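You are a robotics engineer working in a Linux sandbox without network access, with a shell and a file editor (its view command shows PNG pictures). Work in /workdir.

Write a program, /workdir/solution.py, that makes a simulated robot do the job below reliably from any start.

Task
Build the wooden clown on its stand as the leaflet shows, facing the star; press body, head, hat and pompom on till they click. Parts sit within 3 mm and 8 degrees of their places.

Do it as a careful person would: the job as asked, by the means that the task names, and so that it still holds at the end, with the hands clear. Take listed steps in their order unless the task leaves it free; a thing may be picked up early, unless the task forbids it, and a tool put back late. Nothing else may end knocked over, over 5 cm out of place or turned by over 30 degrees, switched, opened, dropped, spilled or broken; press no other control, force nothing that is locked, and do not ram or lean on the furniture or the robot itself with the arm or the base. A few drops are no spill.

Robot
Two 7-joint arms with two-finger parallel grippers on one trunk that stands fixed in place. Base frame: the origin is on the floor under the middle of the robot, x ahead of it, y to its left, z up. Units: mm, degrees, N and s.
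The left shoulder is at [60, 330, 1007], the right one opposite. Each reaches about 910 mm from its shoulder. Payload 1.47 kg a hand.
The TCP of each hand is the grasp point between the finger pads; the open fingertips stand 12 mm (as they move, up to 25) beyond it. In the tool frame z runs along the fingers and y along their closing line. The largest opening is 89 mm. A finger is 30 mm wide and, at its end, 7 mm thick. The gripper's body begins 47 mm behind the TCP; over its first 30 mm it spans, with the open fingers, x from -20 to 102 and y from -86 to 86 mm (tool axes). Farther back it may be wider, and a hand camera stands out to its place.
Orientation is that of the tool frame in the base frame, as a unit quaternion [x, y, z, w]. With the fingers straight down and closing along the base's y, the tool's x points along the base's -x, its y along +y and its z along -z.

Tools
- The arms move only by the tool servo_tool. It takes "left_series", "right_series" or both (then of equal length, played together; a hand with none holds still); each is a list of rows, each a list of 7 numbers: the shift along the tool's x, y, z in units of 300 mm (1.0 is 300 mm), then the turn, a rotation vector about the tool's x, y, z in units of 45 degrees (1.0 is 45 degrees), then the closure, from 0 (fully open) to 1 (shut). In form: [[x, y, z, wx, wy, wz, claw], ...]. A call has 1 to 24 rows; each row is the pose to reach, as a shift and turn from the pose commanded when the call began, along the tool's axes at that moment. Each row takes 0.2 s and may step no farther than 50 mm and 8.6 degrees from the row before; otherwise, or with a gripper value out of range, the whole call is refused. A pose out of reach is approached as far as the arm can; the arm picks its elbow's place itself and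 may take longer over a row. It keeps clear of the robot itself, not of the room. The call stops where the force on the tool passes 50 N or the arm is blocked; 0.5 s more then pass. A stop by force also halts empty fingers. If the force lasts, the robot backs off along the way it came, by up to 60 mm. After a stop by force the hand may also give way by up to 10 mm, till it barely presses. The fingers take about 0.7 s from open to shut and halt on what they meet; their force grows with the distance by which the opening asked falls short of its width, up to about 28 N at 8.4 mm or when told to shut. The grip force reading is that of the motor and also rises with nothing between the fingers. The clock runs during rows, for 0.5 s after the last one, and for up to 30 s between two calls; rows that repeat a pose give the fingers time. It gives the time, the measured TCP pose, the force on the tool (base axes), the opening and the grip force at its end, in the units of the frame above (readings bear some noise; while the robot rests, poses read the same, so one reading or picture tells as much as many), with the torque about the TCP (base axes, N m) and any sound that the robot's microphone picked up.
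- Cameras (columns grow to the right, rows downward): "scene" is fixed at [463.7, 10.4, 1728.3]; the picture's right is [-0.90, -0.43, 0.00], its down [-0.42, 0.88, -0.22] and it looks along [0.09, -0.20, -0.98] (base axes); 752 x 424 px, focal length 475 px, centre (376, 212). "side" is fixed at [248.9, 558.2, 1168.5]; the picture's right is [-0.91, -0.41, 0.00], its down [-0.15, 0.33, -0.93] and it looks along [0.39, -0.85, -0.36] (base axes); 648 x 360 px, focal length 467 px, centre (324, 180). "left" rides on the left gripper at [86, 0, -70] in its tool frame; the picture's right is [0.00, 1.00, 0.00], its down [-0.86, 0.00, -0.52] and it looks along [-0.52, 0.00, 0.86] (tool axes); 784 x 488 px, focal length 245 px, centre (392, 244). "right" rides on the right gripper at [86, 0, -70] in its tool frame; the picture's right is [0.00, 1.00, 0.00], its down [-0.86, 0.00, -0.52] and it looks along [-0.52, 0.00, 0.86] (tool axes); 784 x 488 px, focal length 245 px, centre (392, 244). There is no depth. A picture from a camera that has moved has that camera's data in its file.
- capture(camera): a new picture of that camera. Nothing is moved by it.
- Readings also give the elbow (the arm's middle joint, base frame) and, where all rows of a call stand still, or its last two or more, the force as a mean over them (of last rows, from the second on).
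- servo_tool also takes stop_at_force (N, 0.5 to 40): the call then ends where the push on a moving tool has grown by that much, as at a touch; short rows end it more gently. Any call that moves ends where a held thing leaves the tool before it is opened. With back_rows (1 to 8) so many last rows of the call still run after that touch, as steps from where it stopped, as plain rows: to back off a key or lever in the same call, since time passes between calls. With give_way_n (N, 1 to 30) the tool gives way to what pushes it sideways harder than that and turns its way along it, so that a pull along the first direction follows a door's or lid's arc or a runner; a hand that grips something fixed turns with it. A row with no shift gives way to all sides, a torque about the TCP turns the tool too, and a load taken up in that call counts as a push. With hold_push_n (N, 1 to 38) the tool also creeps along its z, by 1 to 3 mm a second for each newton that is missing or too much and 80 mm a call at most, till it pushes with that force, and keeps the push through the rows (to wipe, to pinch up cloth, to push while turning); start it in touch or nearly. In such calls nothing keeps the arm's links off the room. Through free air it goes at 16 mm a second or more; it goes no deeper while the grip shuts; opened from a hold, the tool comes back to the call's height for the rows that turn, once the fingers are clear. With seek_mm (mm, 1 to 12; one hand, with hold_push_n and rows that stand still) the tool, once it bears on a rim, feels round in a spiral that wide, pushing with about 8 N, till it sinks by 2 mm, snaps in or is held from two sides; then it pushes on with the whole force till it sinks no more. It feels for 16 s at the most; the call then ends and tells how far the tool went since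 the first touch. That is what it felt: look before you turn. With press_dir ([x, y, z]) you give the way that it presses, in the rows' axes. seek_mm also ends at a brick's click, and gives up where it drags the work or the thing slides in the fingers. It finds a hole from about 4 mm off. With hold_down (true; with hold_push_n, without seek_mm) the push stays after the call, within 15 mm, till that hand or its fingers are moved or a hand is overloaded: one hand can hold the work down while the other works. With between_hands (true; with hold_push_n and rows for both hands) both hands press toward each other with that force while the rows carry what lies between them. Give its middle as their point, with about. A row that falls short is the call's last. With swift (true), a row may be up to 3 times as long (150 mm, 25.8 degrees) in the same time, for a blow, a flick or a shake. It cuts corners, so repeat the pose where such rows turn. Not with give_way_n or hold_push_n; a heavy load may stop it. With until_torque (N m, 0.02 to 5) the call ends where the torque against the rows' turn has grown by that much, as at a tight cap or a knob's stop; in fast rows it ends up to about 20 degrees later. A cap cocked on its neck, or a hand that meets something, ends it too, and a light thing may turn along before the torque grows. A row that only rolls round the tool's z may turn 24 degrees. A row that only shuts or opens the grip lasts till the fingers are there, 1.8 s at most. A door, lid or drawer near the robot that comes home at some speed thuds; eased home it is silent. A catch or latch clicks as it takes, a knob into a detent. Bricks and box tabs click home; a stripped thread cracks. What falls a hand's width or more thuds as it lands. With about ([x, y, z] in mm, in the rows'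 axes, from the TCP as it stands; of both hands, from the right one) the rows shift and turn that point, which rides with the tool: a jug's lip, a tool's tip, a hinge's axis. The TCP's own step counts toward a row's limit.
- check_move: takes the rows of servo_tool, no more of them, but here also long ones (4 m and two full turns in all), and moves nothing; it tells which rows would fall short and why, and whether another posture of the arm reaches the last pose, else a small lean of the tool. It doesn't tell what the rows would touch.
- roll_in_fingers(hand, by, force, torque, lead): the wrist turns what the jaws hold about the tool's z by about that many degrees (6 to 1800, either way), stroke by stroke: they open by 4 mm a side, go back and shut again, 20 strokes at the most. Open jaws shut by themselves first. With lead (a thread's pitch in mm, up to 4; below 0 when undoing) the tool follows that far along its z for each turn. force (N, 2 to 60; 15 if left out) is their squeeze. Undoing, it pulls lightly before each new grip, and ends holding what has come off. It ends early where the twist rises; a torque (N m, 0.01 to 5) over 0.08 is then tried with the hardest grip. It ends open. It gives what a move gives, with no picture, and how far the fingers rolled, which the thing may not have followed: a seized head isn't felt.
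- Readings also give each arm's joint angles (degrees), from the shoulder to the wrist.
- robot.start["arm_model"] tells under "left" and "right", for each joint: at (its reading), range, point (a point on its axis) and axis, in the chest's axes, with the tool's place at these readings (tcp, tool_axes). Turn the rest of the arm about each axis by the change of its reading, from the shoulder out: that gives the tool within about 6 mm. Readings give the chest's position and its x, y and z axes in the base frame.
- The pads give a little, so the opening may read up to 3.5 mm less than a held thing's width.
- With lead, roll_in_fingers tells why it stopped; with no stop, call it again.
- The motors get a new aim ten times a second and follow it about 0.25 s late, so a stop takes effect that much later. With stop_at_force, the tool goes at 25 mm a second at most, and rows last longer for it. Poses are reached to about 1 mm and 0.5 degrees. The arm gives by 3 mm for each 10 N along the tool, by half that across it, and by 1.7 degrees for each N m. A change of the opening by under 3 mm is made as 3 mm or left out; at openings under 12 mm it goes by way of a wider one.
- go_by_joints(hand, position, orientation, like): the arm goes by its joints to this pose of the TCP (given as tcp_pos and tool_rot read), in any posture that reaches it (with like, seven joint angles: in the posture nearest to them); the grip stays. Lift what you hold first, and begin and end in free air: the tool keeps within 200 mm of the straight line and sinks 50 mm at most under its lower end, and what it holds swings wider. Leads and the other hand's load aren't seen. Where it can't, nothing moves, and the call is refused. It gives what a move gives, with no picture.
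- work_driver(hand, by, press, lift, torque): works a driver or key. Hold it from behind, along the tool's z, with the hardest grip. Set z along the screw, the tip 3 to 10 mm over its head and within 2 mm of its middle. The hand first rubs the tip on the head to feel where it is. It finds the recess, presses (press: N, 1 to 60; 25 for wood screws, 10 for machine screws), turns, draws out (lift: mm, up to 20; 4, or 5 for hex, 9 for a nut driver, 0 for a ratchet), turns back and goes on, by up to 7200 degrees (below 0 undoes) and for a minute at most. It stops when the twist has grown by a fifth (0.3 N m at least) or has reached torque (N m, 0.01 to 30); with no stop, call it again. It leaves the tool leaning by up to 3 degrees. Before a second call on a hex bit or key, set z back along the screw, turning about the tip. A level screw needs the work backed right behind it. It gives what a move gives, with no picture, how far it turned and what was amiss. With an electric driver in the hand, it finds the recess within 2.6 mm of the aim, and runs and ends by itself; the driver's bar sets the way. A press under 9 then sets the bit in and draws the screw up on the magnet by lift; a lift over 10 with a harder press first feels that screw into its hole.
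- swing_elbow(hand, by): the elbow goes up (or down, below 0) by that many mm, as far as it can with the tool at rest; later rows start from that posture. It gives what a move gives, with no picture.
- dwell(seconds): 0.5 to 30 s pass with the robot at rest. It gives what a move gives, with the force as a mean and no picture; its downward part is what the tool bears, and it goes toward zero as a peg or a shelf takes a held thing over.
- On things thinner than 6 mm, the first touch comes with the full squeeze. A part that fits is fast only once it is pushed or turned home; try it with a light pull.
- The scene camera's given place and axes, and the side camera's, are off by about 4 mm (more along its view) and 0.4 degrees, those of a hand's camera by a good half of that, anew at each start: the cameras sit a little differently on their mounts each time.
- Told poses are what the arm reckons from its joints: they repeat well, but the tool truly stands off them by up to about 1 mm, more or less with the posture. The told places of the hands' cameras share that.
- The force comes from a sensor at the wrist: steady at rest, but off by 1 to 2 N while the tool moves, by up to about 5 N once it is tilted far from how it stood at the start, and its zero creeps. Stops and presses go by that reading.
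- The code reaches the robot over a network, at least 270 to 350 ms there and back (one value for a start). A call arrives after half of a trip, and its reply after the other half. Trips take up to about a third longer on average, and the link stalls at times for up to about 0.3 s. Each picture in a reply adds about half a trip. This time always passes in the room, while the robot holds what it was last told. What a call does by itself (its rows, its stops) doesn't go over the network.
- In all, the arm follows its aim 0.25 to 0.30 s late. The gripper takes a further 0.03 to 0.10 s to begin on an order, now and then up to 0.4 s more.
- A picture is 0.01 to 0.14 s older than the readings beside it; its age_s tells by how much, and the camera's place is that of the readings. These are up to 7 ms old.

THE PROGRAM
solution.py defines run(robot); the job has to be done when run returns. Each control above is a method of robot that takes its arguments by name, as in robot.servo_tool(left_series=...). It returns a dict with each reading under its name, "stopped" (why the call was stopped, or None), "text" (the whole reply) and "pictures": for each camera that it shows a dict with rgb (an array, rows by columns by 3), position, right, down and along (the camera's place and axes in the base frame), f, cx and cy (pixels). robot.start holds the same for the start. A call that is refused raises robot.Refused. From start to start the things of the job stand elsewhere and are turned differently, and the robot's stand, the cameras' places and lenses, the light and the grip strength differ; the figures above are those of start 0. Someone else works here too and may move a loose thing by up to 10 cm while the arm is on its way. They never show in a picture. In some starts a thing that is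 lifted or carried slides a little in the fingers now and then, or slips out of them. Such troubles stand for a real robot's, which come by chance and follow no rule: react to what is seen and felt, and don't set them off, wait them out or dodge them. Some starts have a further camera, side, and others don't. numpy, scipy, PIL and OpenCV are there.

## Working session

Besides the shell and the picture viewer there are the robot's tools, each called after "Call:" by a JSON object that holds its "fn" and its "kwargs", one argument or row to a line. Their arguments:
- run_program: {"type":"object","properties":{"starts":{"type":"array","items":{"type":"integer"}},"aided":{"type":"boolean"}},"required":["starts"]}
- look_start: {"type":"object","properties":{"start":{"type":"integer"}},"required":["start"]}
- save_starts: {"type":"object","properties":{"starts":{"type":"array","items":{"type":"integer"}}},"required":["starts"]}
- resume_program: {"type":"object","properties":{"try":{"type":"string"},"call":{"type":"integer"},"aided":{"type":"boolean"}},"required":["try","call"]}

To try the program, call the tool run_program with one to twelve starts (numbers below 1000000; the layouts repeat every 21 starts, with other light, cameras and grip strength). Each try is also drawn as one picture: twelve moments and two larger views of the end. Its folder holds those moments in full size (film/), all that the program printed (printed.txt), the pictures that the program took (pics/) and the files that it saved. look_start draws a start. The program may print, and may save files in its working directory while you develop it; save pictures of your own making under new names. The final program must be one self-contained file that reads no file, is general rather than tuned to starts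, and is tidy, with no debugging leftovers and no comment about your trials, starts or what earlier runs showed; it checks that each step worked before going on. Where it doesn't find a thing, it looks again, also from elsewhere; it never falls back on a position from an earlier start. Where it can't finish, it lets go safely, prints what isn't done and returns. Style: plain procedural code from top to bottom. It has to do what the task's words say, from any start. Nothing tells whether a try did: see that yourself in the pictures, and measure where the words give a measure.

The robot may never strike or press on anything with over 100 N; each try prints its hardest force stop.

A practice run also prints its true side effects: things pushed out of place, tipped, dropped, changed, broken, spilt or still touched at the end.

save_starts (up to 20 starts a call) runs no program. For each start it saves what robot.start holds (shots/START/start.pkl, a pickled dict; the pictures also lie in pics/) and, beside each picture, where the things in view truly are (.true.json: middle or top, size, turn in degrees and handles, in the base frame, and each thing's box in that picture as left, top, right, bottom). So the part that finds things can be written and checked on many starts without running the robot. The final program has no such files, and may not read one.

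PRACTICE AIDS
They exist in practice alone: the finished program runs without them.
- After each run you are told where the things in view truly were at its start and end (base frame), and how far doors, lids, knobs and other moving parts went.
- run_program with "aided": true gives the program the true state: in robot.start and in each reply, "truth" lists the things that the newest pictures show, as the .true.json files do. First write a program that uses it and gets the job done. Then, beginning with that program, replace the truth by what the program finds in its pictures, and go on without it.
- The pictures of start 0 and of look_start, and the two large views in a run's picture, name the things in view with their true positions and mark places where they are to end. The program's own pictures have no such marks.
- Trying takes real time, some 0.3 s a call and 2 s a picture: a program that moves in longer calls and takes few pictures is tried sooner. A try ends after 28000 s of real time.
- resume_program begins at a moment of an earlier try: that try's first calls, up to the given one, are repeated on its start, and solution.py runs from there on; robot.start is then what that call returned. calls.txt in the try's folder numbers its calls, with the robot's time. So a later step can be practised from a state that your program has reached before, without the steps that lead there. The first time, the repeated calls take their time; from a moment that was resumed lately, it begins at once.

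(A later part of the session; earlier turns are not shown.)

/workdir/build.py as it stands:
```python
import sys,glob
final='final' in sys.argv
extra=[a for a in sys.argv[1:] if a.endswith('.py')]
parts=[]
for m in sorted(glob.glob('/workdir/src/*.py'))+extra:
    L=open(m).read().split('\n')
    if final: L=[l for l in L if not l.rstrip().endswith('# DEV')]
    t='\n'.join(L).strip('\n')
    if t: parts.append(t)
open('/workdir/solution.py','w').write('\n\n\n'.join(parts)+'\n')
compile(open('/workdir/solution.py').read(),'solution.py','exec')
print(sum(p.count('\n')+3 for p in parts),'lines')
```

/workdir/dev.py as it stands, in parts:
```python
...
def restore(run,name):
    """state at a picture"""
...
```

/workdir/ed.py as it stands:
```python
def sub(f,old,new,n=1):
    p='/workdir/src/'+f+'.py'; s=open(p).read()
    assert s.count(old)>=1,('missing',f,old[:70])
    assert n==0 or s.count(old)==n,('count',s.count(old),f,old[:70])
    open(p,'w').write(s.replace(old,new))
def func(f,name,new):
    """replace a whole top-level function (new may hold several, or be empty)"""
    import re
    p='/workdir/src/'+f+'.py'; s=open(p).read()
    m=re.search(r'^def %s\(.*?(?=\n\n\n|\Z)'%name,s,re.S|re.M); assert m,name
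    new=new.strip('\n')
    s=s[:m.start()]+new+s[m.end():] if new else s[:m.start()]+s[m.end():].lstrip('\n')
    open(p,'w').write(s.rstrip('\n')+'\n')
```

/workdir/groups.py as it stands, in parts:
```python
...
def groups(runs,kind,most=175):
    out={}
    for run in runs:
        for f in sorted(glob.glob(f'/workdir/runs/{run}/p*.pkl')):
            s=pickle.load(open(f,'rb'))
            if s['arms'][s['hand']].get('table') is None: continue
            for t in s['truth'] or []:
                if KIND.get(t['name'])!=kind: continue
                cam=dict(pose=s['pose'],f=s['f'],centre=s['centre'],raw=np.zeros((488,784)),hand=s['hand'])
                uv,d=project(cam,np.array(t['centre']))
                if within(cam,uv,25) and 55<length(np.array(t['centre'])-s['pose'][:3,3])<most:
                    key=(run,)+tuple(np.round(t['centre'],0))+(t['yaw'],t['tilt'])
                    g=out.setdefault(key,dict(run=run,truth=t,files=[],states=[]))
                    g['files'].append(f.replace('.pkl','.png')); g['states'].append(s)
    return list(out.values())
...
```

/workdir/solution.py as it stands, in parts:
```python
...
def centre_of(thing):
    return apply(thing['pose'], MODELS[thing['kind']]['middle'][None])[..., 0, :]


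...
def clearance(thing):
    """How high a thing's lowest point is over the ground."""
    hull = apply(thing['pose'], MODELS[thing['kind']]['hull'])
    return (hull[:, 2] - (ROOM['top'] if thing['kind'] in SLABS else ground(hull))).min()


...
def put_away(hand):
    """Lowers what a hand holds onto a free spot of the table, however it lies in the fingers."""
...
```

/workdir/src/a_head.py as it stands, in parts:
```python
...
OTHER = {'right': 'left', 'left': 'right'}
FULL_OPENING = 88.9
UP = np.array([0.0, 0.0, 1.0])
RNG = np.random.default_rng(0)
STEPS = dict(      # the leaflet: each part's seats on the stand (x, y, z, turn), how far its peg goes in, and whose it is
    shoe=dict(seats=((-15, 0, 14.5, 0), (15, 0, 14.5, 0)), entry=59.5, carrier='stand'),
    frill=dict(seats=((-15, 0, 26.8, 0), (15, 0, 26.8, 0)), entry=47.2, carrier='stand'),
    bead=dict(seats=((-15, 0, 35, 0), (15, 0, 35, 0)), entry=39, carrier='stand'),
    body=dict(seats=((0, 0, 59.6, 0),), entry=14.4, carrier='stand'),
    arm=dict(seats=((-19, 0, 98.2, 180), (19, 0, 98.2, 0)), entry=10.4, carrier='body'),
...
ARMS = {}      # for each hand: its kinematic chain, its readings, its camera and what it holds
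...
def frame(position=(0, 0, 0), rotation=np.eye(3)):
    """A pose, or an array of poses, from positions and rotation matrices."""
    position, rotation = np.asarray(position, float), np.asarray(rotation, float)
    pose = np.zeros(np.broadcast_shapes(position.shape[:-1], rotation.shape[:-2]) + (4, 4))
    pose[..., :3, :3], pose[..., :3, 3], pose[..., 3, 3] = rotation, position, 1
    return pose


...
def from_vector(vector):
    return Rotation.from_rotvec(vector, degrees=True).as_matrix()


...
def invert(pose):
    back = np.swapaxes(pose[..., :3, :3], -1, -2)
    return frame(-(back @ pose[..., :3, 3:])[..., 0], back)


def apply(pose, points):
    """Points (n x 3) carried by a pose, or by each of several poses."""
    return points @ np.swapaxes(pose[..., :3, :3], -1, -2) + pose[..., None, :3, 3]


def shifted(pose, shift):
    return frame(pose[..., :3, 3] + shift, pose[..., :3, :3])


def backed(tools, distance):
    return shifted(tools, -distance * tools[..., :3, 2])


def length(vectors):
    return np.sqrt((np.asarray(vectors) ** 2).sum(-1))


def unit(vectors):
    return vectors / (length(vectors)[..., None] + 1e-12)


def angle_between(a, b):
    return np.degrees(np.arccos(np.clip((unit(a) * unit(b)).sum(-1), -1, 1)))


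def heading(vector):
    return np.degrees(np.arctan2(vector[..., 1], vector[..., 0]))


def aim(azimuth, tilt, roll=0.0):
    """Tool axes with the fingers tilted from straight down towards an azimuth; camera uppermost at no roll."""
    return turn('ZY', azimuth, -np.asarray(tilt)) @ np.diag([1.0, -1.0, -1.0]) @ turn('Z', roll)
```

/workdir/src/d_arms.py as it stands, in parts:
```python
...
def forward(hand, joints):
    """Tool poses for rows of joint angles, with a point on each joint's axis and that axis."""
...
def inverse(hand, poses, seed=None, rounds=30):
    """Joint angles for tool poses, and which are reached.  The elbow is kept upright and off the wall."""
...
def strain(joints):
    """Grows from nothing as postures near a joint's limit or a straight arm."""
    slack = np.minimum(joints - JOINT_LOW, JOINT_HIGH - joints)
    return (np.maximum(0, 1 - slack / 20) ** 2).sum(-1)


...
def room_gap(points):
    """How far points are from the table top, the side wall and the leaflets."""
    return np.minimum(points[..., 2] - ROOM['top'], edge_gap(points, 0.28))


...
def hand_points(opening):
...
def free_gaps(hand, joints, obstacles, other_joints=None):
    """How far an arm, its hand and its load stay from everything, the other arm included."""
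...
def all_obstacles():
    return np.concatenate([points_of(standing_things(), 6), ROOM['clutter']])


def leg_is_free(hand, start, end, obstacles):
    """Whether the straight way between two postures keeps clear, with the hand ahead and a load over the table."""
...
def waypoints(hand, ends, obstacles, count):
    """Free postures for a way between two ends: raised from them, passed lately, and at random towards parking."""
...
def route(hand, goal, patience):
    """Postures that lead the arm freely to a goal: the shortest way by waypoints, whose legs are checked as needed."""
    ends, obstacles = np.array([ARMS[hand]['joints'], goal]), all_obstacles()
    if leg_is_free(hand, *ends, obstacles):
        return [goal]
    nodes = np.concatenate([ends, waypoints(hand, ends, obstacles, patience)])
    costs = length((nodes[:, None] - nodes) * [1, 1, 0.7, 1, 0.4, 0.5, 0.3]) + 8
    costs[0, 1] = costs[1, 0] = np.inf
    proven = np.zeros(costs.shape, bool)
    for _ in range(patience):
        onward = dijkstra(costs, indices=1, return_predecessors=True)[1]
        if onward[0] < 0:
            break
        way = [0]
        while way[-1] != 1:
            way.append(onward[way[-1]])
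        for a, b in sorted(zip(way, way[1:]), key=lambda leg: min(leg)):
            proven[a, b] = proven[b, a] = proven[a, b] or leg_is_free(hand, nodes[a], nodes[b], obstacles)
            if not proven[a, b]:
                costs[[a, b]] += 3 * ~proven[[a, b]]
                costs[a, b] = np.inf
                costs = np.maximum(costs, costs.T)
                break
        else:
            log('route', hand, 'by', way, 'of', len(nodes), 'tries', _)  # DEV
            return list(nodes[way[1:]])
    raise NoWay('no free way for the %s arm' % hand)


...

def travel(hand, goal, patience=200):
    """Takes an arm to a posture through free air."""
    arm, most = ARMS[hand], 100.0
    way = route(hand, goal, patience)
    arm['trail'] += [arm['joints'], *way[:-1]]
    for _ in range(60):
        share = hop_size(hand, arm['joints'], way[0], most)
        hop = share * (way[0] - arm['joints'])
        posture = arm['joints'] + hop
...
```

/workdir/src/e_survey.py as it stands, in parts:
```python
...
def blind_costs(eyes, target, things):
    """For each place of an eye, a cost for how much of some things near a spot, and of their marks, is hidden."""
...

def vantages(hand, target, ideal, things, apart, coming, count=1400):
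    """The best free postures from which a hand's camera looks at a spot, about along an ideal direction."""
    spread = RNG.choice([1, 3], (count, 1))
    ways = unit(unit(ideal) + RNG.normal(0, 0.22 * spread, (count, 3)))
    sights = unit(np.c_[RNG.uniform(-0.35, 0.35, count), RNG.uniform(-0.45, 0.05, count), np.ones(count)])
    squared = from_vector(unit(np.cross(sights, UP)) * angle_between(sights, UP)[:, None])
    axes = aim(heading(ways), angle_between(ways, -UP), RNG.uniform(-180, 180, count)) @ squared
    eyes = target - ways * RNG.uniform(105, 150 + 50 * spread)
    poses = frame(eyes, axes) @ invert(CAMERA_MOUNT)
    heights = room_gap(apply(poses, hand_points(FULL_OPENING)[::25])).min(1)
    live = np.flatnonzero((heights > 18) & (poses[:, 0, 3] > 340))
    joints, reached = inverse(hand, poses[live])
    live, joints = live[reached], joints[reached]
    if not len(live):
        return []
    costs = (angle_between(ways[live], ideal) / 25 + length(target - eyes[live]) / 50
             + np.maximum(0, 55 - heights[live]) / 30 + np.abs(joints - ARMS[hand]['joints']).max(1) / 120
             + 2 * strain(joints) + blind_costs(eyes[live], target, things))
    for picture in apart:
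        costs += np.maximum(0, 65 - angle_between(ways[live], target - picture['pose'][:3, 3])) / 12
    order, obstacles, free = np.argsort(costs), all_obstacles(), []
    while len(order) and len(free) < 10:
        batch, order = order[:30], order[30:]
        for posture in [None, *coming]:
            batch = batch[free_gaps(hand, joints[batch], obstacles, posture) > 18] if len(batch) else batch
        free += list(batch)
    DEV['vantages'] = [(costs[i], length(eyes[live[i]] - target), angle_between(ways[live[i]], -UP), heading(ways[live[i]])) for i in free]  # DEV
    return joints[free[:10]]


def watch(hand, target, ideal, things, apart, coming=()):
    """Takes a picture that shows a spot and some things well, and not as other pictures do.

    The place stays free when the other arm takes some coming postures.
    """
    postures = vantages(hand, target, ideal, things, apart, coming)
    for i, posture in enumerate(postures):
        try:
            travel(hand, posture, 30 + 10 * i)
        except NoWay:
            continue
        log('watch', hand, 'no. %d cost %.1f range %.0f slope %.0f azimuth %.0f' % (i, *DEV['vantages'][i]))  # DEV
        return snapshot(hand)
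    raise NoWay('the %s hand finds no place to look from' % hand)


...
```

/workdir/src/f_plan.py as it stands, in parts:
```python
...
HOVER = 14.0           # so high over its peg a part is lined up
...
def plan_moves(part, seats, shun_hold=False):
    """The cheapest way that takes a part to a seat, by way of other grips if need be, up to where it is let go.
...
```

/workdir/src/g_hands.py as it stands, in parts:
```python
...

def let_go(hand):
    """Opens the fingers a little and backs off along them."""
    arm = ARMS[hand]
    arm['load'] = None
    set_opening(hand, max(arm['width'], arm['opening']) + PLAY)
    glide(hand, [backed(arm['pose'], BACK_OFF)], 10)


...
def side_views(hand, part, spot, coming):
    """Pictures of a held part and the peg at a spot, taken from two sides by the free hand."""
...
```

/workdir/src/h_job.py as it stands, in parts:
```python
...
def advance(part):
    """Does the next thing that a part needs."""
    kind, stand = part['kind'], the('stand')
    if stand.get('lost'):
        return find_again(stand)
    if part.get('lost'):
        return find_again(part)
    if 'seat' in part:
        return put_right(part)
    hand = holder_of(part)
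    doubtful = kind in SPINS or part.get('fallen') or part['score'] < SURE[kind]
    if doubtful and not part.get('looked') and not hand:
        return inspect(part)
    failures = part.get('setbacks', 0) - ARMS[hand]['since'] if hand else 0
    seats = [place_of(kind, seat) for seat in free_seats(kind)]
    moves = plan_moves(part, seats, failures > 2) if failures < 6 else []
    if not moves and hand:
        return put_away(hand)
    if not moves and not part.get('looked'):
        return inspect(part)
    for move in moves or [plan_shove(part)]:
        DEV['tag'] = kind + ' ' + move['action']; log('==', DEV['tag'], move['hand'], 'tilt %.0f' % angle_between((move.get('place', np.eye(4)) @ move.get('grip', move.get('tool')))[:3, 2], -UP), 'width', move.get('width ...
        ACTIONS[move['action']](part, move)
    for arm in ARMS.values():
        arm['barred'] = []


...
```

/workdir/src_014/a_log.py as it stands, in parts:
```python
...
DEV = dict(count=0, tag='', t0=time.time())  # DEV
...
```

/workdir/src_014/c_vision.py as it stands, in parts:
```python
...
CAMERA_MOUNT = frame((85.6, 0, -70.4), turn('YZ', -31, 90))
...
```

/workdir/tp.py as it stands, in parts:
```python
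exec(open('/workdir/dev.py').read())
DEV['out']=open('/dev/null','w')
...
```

```bash
cd /workdir && cat > /tmp/e4.py <<'EOF'
from ed import *
sub('h_job',"moves = plan_moves(part, seats, failures > 2) if failures < 6 else []","moves = plan_moves(part, seats, failures > 2) if (failures < 6 if hand else part.get('misses', 0) < 4) else []")
sub('g_hands',"    let_go(hand)\n    part.update(lost=True, fallen=True)","    let_go(hand)\n    part.update(lost=True, fallen=True, misses=0)")
EOF
./py /tmp/e4.py; cat > /tmp/t2.py <<'EOF'
exec(open('/workdir/dev.py').read())
import io
DEV['out']=io.StringIO()
minx=[]
def travel(hand,goal,patience=200):
    arm=ARMS[hand]; way=route(hand,goal,patience); arm['trail']+=[arm['joints'],*way[:-1]]
    minx.append(len(way)); arm['joints']=goal; arm['pose']=forward(hand,goal)[0][0]
def snapshot(hand): return dict(pose=ARMS[hand]['pose']@CAMERA_MOUNT)
for run in sys.argv[1:]:
    last=''
    for f in sorted(glob.glob(f'/workdir/runs/{run}/p*.pkl')):
        s=pickle.load(open(f,'rb'))
        if s['tag']!=last and 'mount' in s['tag'] and s['loads'][s['hand']] is not None:
            restore(run,f[-8:-4]); h=s['hand']; o=OTHER[h]; part=ARMS[h]['load']; kind=part['kind']
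            ARMS[o]['joints']=ARMS[o]['parked']; ARMS[o]['pose']=forward(o,ARMS[o]['parked'])[0][0]
            tool=shifted(ARMS[h]['pose'],-(STEPS[kind]['entry']+HOVER)*UP)
            coming=inverse(h,np.array([tool,backed(tool,45)]),ARMS[h]['joints'],14)[0]
            t0=time.process_time(); minx.clear(); DEV['out']=io.StringIO()
            ps=side_views(o,part,part['pose'][:3,3]-HOVER*UP,coming)
            ARMS[o]['trail']=[] if RNG.random()<0.5 else ARMS[o]['trail']
            try: travel(o,ARMS[o]['parked']); r='ok'
            except NoWay: r='NOWAY'
            print(run,f[-8:-4],kind,h,len(ps),r,minx,'%.1fs'%(time.process_time()-t0),' | '.join(l.split('watch')[1][6:] for l in DEV['out'].getvalue().split('\n') if 'watch' in l).replace('range','r').replace('slope','s').replace('azimuth','a'),flush=True)
        last=s['tag']
EOF
(./py /tmp/t2.py 014_start0 014_start7 > /tmp/o1 2>&1 & ./py /tmp/t2.py 014_start12 014_start4 > /tmp/o2 2>&1; wait; cat /tmp/o1 /tmp/o2 | cut -c5-150)
```

```text
start0 p015 shoe right 2 ok [1, 3, 2] 3.9s no. 1 cost 7.3 r 298 s 74 a -88 | no. 3 cost 6.5 r 233 s 82 a 9
start0 p031 shoe right 2 ok [1, 2, 1] 1.3s no. 0 cost 6.7 r 250 s 61 a -105 | no. 0 cost 5.6 r 183 s 60 a -7
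start0 p043 frill right 2 ok [2, 3, 1] 1.3s no. 0 cost 5.9 r 190 s 87 a -74 | no. 0 cost 5.3 r 171 s 58 a 1
start0 p055 frill right 2 ok [1, 2, 1] 1.2s no. 0 cost 7.2 r 284 s 79 a -73 | no. 0 cost 12.3 r 269 s 29 a -34
start0 p067 bead right 2 ok [1, 2, 1] 1.4s no. 0 cost 5.4 r 201 s 83 a -75 | no. 0 cost 8.6 r 300 s 79 a -12
start0 p079 bead right 2 ok [2, 3, 2] 3.2s no. 0 cost 5.0 r 180 s 80 a -81 | no. 3 cost 6.4 r 189 s 53 a -8
start0 p091 body right 2 ok [1, 3, 1] 0.9s no. 0 cost 3.8 r 152 s 71 a -79 | no. 0 cost 4.7 r 111 s 71 a -14
start0 p105 arm right 2 ok [1, 2, 1] 1.4s no. 0 cost 4.1 r 127 s 84 a -85 | no. 0 cost 12.0 r 184 s 19 a -159
start0 p119 arm right 2 ok [1, 2, 1] 0.8s no. 0 cost 3.7 r 140 s 66 a -69 | no. 0 cost 5.2 r 131 s 74 a -8
start0 p131 ruff right 2 ok [1, 1, 1] 2.4s no. 0 cost 5.6 r 192 s 68 a -64 | no. 2 cost 13.8 r 277 s 55 a -81
start0 p147 head right 2 ok [1, 2, 1] 0.9s no. 0 cost 3.6 r 129 s 67 a -71 | no. 0 cost 6.4 r 123 s 75 a -10
start0 p171 hair right 2 ok [1, 3, 2] 2.6s no. 0 cost 4.7 r 154 s 81 a -82 | no. 1 cost 7.5 r 250 s 72 a -6
start0 p183 hat right 2 NOWAY [1, 3] 4.0s no. 0 cost 5.4 r 199 s 80 a -82 | no. 0 cost 4.7 r 149 s 74 a -10
start7 p015 shoe right 2 ok [1, 2, 1] 1.6s no. 0 cost 5.6 r 175 s 61 a -72 | no. 0 cost 7.9 r 277 s 89 a 3
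start7 p027 shoe right 2 ok [1, 2, 2] 3.0s no. 0 cost 5.9 r 224 s 79 a -74 | no. 3 cost 5.9 r 252 s 72 a 3
start7 p039 frill right 2 ok [2, 2, 1] 1.5s no. 0 cost 7.5 r 275 s 92 a -74 | no. 0 cost 14.5 r 296 s 34 a -118
start7 p051 frill right 2 ok [1, 3, 2] 2.4s no. 0 cost 5.5 r 197 s 78 a -68 | no. 0 cost 5.6 r 155 s 55 a -5
start7 p063 bead right 2 ok [2, 2, 1] 2.5s no. 0 cost 6.7 r 232 s 87 a -51 | no. 2 cost 12.4 r 253 s 60 a -58
start7 p075 bead right 2 ok [2, 3, 2] 2.5s no. 0 cost 5.0 r 176 s 55 a -71 | no. 2 cost 5.4 r 194 s 84 a -7
start7 p087 body right 2 ok [1, 3, 2] 1.3s no. 0 cost 4.4 r 161 s 75 a -61 | no. 0 cost 6.6 r 137 s 68 a 2
start7 p105 arm right 2 ok [1, 2, 1] 1.4s no. 0 cost 6.1 r 151 s 76 a -67 | no. 0 cost 12.8 r 236 s 20 a 1
start7 p133 arm left 2 ok [1, 3, 3] 2.0s  no. 0 cost 9.5 r 237 s 28 a -49 |  no. 0 cost 12.0 r 245 s 84 a 87
start7 p171 arm left 2 ok [1, 1, 1] 1.4s  no. 0 cost 6.8 r 215 s 37 a -4 |  no. 0 cost 15.4 r 245 s 25 a 13
start7 p192 arm right 2 ok [1, 2, 1] 6.2s no. 0 cost 6.7 r 179 s 88 a -114 | no. 7 cost 14.7 r 267 s 84 a -38
start12 p015 shoe right 2 ok [2, 3, 1] 2.9s no. 0 cost 5.9 r 196 s 84 a -72 | no. 2 cost 6.7 r 237 s 56 a 3
start12 p031 shoe right 2 ok [1, 2, 1] 1.1s no. 0 cost 5.7 r 191 s 48 a -55 | no. 0 cost 7.0 r 258 s 78 a 10
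start12 p043 frill right 2 ok [2, 3, 2] 1.9s no. 0 cost 4.9 r 150 s 63 a -64 | no. 0 cost 5.8 r 187 s 90 a 24
start12 p055 frill right 2 ok [1, 3, 1] 1.0s no. 0 cost 4.7 r 177 s 82 a -77 | no. 0 cost 5.1 r 159 s 72 a -7
start12 p067 bead right 2 ok [1, 3, 1] 1.8s no. 0 cost 4.3 r 167 s 74 a -73 | no. 1 cost 6.8 r 207 s 92 a -5
start12 p079 bead right 2 ok [1, 1, 2] 1.3s no. 0 cost 6.3 r 198 s 61 a -64 | no. 0 cost 8.6 r 250 s 80 a -5
start12 p095 body right 2 ok [1, 3, 1] 1.0s no. 0 cost 4.0 r 158 s 74 a -75 | no. 0 cost 4.7 r 150 s 73 a 1
start12 p111 arm left 2 ok [1, 2, 2] 1.4s  no. 0 cost 8.3 r 268 s 37 a -77 |  no. 0 cost 8.6 r 230 s 91 a 92
start12 p135 arm left 2 ok [2, 2, 2] 2.0s  no. 0 cost 6.4 r 162 s 81 a -3 |  no. 1 cost 4.9 r 167 s 79 a 61
start12 p149 ruff right 2 ok [1, 3, 1] 1.3s no. 0 cost 3.6 r 122 s 71 a -82 | no. 0 cost 4.2 r 164 s 71 a -5
start12 p167 head right 2 ok [1, 2, 1] 1.7s no. 0 cost 4.9 r 165 s 75 a -93 | no. 1 cost 4.4 r 169 s 73 a -4
start12 p198 hair right 2 ok [1, 3, 2] 3.3s no. 0 cost 5.8 r 221 s 72 a -82 | no. 2 cost 7.3 r 258 s 92 a -12
start12 p210 hat right 2 ok [1, 3, 2] 1.3s no. 0 cost 3.8 r 111 s 82 a -85 | no. 0 cost 3.6 r 106 s 81 a 7
start4 p015 shoe right 2 ok [1, 3, 2] 1.6s no. 0 cost 6.3 r 241 s 86 a -64 | no. 0 cost 6.9 r 285 s 66 a 7
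start4 p029 shoe right 2 ok [3, 3, 1] 3.1s no. 0 cost 6.3 r 211 s 91 a -52 | no. 2 cost 6.2 r 180 s 62 a -4
start4 p050 frill right 2 ok [2, 3, 2] 1.7s no. 0 cost 5.4 r 159 s 45 a -36 | no. 1 cost 7.3 r 239 s 68 a 30
start4 p062 frill right 2 ok [1, 2, 1] 1.3s no. 0 cost 7.4 r 297 s 81 a -73 | no. 0 cost 16.3 r 284 s 61 a -95
start4 p074 bead right 2 ok [2, 3, 1] 1.5s no. 0 cost 7.1 r 249 s 53 a -64 | no. 0 cost 14.5 r 268 s 44 a -126
```

```bash
cd /workdir && cat > /tmp/e5.py <<'EOF'
from ed import *
func('e_survey','vantages','''
def best_looks(hand, looks, target, ideal, things, apart, coming):
    """The best ten of some looks at a spot for which the arm is free, and its postures.

    A look is the azimuth and slope of the line of sight, the camera's roll, its range, and where it shows the spot.
    """
    azimuths, slopes, rolls, ranges, right, down = looks.T
    sights = unit(np.c_[right, down, np.ones(len(looks))])
    axes = aim(azimuths, slopes, rolls)
    ways, eyes = axes[:, :, 2], target - axes[:, :, 2] * ranges[:, None]
    squared = from_vector(unit(np.cross(sights, UP)) * angle_between(sights, UP)[:, None])
    poses = frame(eyes, axes @ squared) @ invert(CAMERA_MOUNT)
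    heights = room_gap(apply(poses, hand_points(FULL_OPENING)[::25])).min(1)
    joints, reached = inverse(hand, poses)
    costs = (angle_between(ways, ideal) / 25 + ranges / 40 + np.maximum(0, 55 - heights) / 30 + 2 * strain(joints)
             + np.abs(joints - ARMS[hand]['joints']).max(1) / 120 + blind_costs(eyes, target, things))
    for picture in apart:
        costs += np.maximum(0, 65 - angle_between(ways, target - picture['pose'][:3, 3])) / 12
    order, obstacles, free = np.argsort(costs), all_obstacles(), []
    order = order[(reached & (heights > 18) & (poses[:, 0, 3] > 340))[order]]
    while len(order) and len(free) < 10:
        batch, order = order[:30], order[30:]
        for posture in [None, *coming]:
            batch = batch[free_gaps(hand, joints[batch], obstacles, posture) > 18] if len(batch) else batch
        free += list(batch)
    DEV['vantages'] = [(costs[i], ranges[i], slopes[i], azimuths[i]) for i in free[:3]] + DEV['vantages'] if len(looks) < 1000 else [(costs[i], ranges[i], slopes[i], azimuths[i]) for i in free]  # DEV
    return looks[free[:10]], joints[free[:10]]


def vantages(hand, target, ideal, *wishes, count=1200):
    """Free postures from which a hand's camera looks at a spot about along an ideal direction, the best first."""
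    spread = RNG.choice([1, 3], count)
    ways = unit(ideal) + RNG.normal(0, 0.22, (count, 3)) * spread[:, None]
    low, high = (-360, 0, -360, 105, -0.35, -0.45), (360, 110, 360, 300, 0.35, 0.05)
    looks = np.c_[heading(ways), angle_between(ways, -UP), RNG.uniform(-180, 180, count),
                  RNG.uniform(105, 150 + 50 * spread), RNG.uniform(low[4:], high[4:], (count, 2))]
    looks, rough = best_looks(hand, looks, target, ideal, *wishes)
    if not len(looks):
        return []
    nearby = np.resize(looks, (400, 6)) + RNG.normal((0, 0, 0, -25, 0, 0), (8, 8, 15, 30, 0.12, 0.12), (400, 6))
    return [*best_looks(hand, np.r_[looks, np.clip(nearby, low, high)], target, ideal, *wishes)[1][:3], *rough]
''')
sub('e_survey',"travel(hand, posture, 30 + 10 * i)","travel(hand, posture, 40 + 5 * i)")
EOF
./py /tmp/e5.py; (./py /tmp/t2.py 014_start0 014_start7 > /tmp/o1 2>&1 & ./py /tmp/t2.py 014_start12 014_start4 > /tmp/o2 2>&1; wait; cat /tmp/o1 | cut -c5-150; grep -c NOWAY /tmp/o2)
```

```text
start0 p015 shoe right 2 ok [2, 3, 2] 5.5s no. 0 cost 5.9 r 204 s 71 a -75 | no. 3 cost 6.3 r 196 s 79 a 11
start0 p031 shoe right 2 ok [1, 3, 1] 1.6s no. 0 cost 7.3 r 202 s 90 a -87 | no. 0 cost 6.3 r 178 s 53 a -11
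start0 p043 frill right 2 ok [2, 3, 1] 2.2s no. 0 cost 6.6 r 157 s 57 a -41 | no. 1 cost 7.9 r 177 s 65 a -4
start0 p055 frill right 2 ok [1, 2, 1] 1.5s no. 0 cost 6.7 r 183 s 70 a -80 | no. 0 cost 12.3 r 252 s 86 a -60
start0 p067 bead right 2 ok [1, 2, 1] 1.6s no. 0 cost 6.0 r 177 s 89 a -74 | no. 0 cost 8.1 r 215 s 70 a -19
start0 p079 bead right 2 ok [1, 3, 1] 2.8s no. 0 cost 5.6 r 175 s 83 a -70 | no. 2 cost 7.0 r 187 s 63 a -3
start0 p091 body right 2 ok [2, 3, 1] 1.4s no. 0 cost 4.3 r 117 s 72 a -72 | no. 0 cost 5.2 r 144 s 78 a 4
start0 p105 arm right 2 ok [1, 2, 1] 1.4s no. 0 cost 4.3 r 105 s 83 a -87 | no. 0 cost 10.2 r 146 s 38 a -96
start0 p119 arm right 2 ok [1, 2, 1] 1.4s no. 0 cost 3.9 r 105 s 61 a -85 | no. 0 cost 3.4 r 105 s 68 a -10
start0 p131 ruff right 2 ok [1, 3, 2] 3.0s no. 0 cost 5.9 r 189 s 68 a -83 | no. 2 cost 8.0 r 262 s 68 a -14
start0 p147 head right 2 ok [2, 3, 1] 2.3s no. 0 cost 3.8 r 105 s 68 a -79 | no. 1 cost 6.3 r 105 s 76 a -5
start0 p171 hair right 2 ok [1, 3, 3] 2.9s no. 0 cost 5.5 r 170 s 71 a -69 | no. 0 cost 5.5 r 164 s 75 a -4
start0 p183 hat right 2 NOWAY [2, 3] 5.4s no. 0 cost 5.2 r 141 s 86 a -82 | no. 1 cost 5.3 r 156 s 72 a -11
start7 p015 shoe right 2 ok [1, 3, 1] 2.1s no. 0 cost 6.2 r 174 s 54 a -67 | no. 0 cost 8.7 r 223 s 70 a -13
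start7 p027 shoe right 2 ok [2, 3, 2] 6.1s no. 0 cost 6.5 r 151 s 57 a -65 | no. 6 cost 8.4 r 284 s 72 a 5
start7 p039 frill right 2 ok [1, 3, 1] 1.9s no. 0 cost 7.9 r 243 s 90 a -84 | no. 0 cost 13.1 r 198 s 27 a -106
start7 p051 frill right 2 ok [1, 3, 3] 2.4s no. 0 cost 5.8 r 155 s 56 a -39 | no. 0 cost 7.1 r 144 s 65 a 17
start7 p063 bead right 2 NOWAY [2, 3] 7.0s no. 0 cost 7.2 r 179 s 59 a -62 | no. 5 cost 9.2 r 250 s 86 a 23
start7 p075 bead right 2 ok [2, 2, 3] 2.1s no. 0 cost 4.9 r 143 s 70 a -69 | no. 0 cost 5.7 r 175 s 83 a -2
start7 p087 body right 2 ok [1, 3, 1] 2.4s no. 0 cost 4.8 r 153 s 78 a -71 | no. 1 cost 6.1 r 147 s 81 a -8
start7 p105 arm right 2 ok [1, 3, 1] 1.6s no. 0 cost 6.0 r 154 s 82 a -88 | no. 0 cost 10.4 r 225 s 28 a -23
start7 p133 arm left 2 ok [2, 1, 1] 1.9s  no. 0 cost 14.6 r 249 s 11 a 13 |  no. 0 cost 14.3 r 238 s 31 a -29
start7 p171 arm left 2 ok [1, 2, 2] 1.8s  no. 0 cost 6.1 r 157 s 39 a -8 |  no. 0 cost 11.5 r 196 s 51 a -66
start7 p192 arm right 2 ok [1, 2, 1] 6.2s no. 0 cost 7.7 r 191 s 87 a -116 | no. 7 cost 13.2 r 289 s 103 a -55
0
```

```bash
cd /workdir && cat > /tmp/t3.py <<'EOF'
exec(open('/workdir/dev.py').read())
import io
def travel(hand,goal,patience=200):
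    arm=ARMS[hand]; way=route(hand,goal,patience); arm['trail']+=[arm['joints'],*way[:-1]]
    arm['joints']=goal; arm['pose']=forward(hand,goal)[0][0]; last[:]=[len(way)]
def snapshot(hand): return dict(pose=ARMS[hand]['pose']@CAMERA_MOUNT)
last=[];cases=[]
if not os.path.exists('/tmp/cases.pkl'):
  for run,n in [('014_start0',183),('014_start7',63),('014_start0',171),('014_start7',51),('014_start7',75),('014_start0',131),('014_start12',198),('014_start7',27),('014_start0',15)]:
    for rep in range(2):
        restore(run,'p%03d'%n); h='right'; o='left'; part=ARMS[h]['load']; kind=part['kind']; DEV['out']=io.StringIO()
        ARMS[o]['joints']=ARMS[o]['parked']; ARMS[o]['pose']=forward(o,ARMS[o]['parked'])[0][0]
        tool=shifted(ARMS[h]['pose'],-(STEPS[kind]['entry']+HOVER)*UP)
        coming=inverse(h,np.array([tool,backed(tool,45)]),ARMS[h]['joints'],14)[0]
        side_views(o,part,part['pose'][:3,3]-HOVER*UP,coming)
        if not leg_is_free(o,ARMS[o]['joints'],ARMS[o]['parked'],all_obstacles()): cases.append((run,n,ARMS[o]['joints']))
  pickle.dump(cases,open('/tmp/cases.pkl','wb'))
cases=pickle.load(open('/tmp/cases.pkl','rb'))
out=[];t0=time.process_time()
for run,n,q in cases:
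    restore(run,'p%03d'%n); o='left'; r=''
    for rep in range(3):
        ARMS[o]['joints']=q; ARMS[o]['trail']=[]; DEV['out']=io.StringIO()
        try: w=route(o,ARMS[o]['parked'],200); r+='%d/%s '%(len(w),DEV['out'].getvalue().split()[-1])
        except NoWay: r+='X '
    out.append(r)
print(' | '.join(out),'%.0fs'%(time.process_time()-t0))
EOF
rm -f /tmp/cases.pkl; ./py /tmp/t3.py
cat > /tmp/e6.py <<'EOF'
from ed import *
sub('d_arms','''    costs = length((nodes[:, None] - nodes) * [1, 1, 0.7, 1, 0.4, 0.5, 0.3]) + 8
''','''    costs = length((nodes[:, None] - nodes) * [1, 1, 0.7, 1, 0.4, 0.5, 0.3])
    costs += costs ** 2 / 150 + 15
''')
sub('d_arms',"costs[[a, b]] += 3 * ~proven[[a, b]]","costs[[a, b]] += 6 * ~proven[[a, b]]")
EOF
./py /tmp/e6.py; ./py /tmp/t3.py
```

```text
X X X  | X 3/190 X  | 2/5 2/1 2/1  | 2/1 2/12 2/1  | 2/8 2/2 2/1  | 3/162 2/34 3/139  | 2/8 2/35 2/24  | 2/164 3/197 2/96  | 3/101 3/35 3/92  | 2/7 2/1 2/1  | 2/41 2/7 2/3  | 2/23 3/56 2/97  | 3/58 3/52 3/92  | 3/143 3/100 3/121  | 2/30 3/19 3/8  40s
3/60 3/128 3/114  | 3/129 3/122 3/103  | 2/1 2/0 2/3  | 2/0 2/4 2/3  | 2/6 2/0 2/1  | 3/71 3/18 3/49  | 2/12 2/21 2/21  | 2/146 3/199 3/150  | 3/123 3/80 2/55  | 2/1 2/2 2/0  | 2/41 2/30 3/12  | 2/19 3/87 2/15  | 3/138 2/34 3/172  | 3/114 3/85 3/125  | 3/1 3/0 3/5  31s
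```

```bash
cd /workdir && ./py - <<'EOF'
from ed import *
sub('d_arms',"def travel(hand, goal, patience=200):","def travel(hand, goal, patience=400):")
sub('d_arms',"waypoints(hand, ends, obstacles, patience)]","waypoints(hand, ends, obstacles, min(patience, 200))]")
EOF
./py build.py && ./py -m pyflakes solution.py 2>/dev/null | head; cat > /tmp/t4.py <<'EOF'
exec(open('/workdir/dev.py').read())
# dry run of put_away and find_again's lid with stubs
def travel(hand,goal,patience=400):
    arm=ARMS[hand]; way=route(hand,goal,patience); arm['joints']=goal; arm['pose']=forward(hand,goal)[0][0]; print('travel',hand,arm['pose'][:3,3],arm['pose'][:3,2])
def feel_to(hand,goal,*a): print('feel',goal[:3,3]); ARMS[hand]['pose']=goal; p=ARMS[hand]['load']; p['pose']=goal@ARMS[hand]['grip']; print(centre_of(p),clearance(p))
def let_go(hand): ARMS[hand]['load']=None
for run,n,h in (('014_start7',125,'right'),('014_start7',150,'left'),('014_start12',170,'right')):
    restore(run,'p%03d'%n); put_away(h)
EOF
./py /tmp/t4.py
```

```text
2522 lines
travel left [ 420.  380. 1080.] [ 0.34 -0.   -0.94]
[0|3] route right by [0, np.int32(2), np.int32(64), np.int32(39), np.int32(1)] of 161 tries 44
travel right [ 544.14 -183.87  823.51] [ 0.35  0.73 -0.59]
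feel [ 544.14 -183.87  786.51]
[ 555.   -164.    756.21] -2.0000000000001137
[0|3] route right by [0, np.int32(63), np.int32(1)] of 127 tries 0
travel right [ 400. -330. 1090.] [ 0.34  0.03 -0.94]
[0|4] route left by [0, np.int32(78), np.int32(1)] of 179 tries 0
travel left [590.96 161.38 807.48] [ 0.11  0.7  -0.7 ]
feel [590.96 161.38 770.48]
[591.   160.   749.98] 0.5952850130363458
travel left [ 420.  380. 1080.] [ 0.34 -0.   -0.94]
[0|5] route right by [0, np.int32(57), np.int32(1)] of 177 tries 4
travel right [ 670.12 -299.06  813.21] [ 0.67 -0.02 -0.74]
feel [ 670.12 -299.06  776.21]
[ 675.   -298.    759.92] -1.9999999999997726
```

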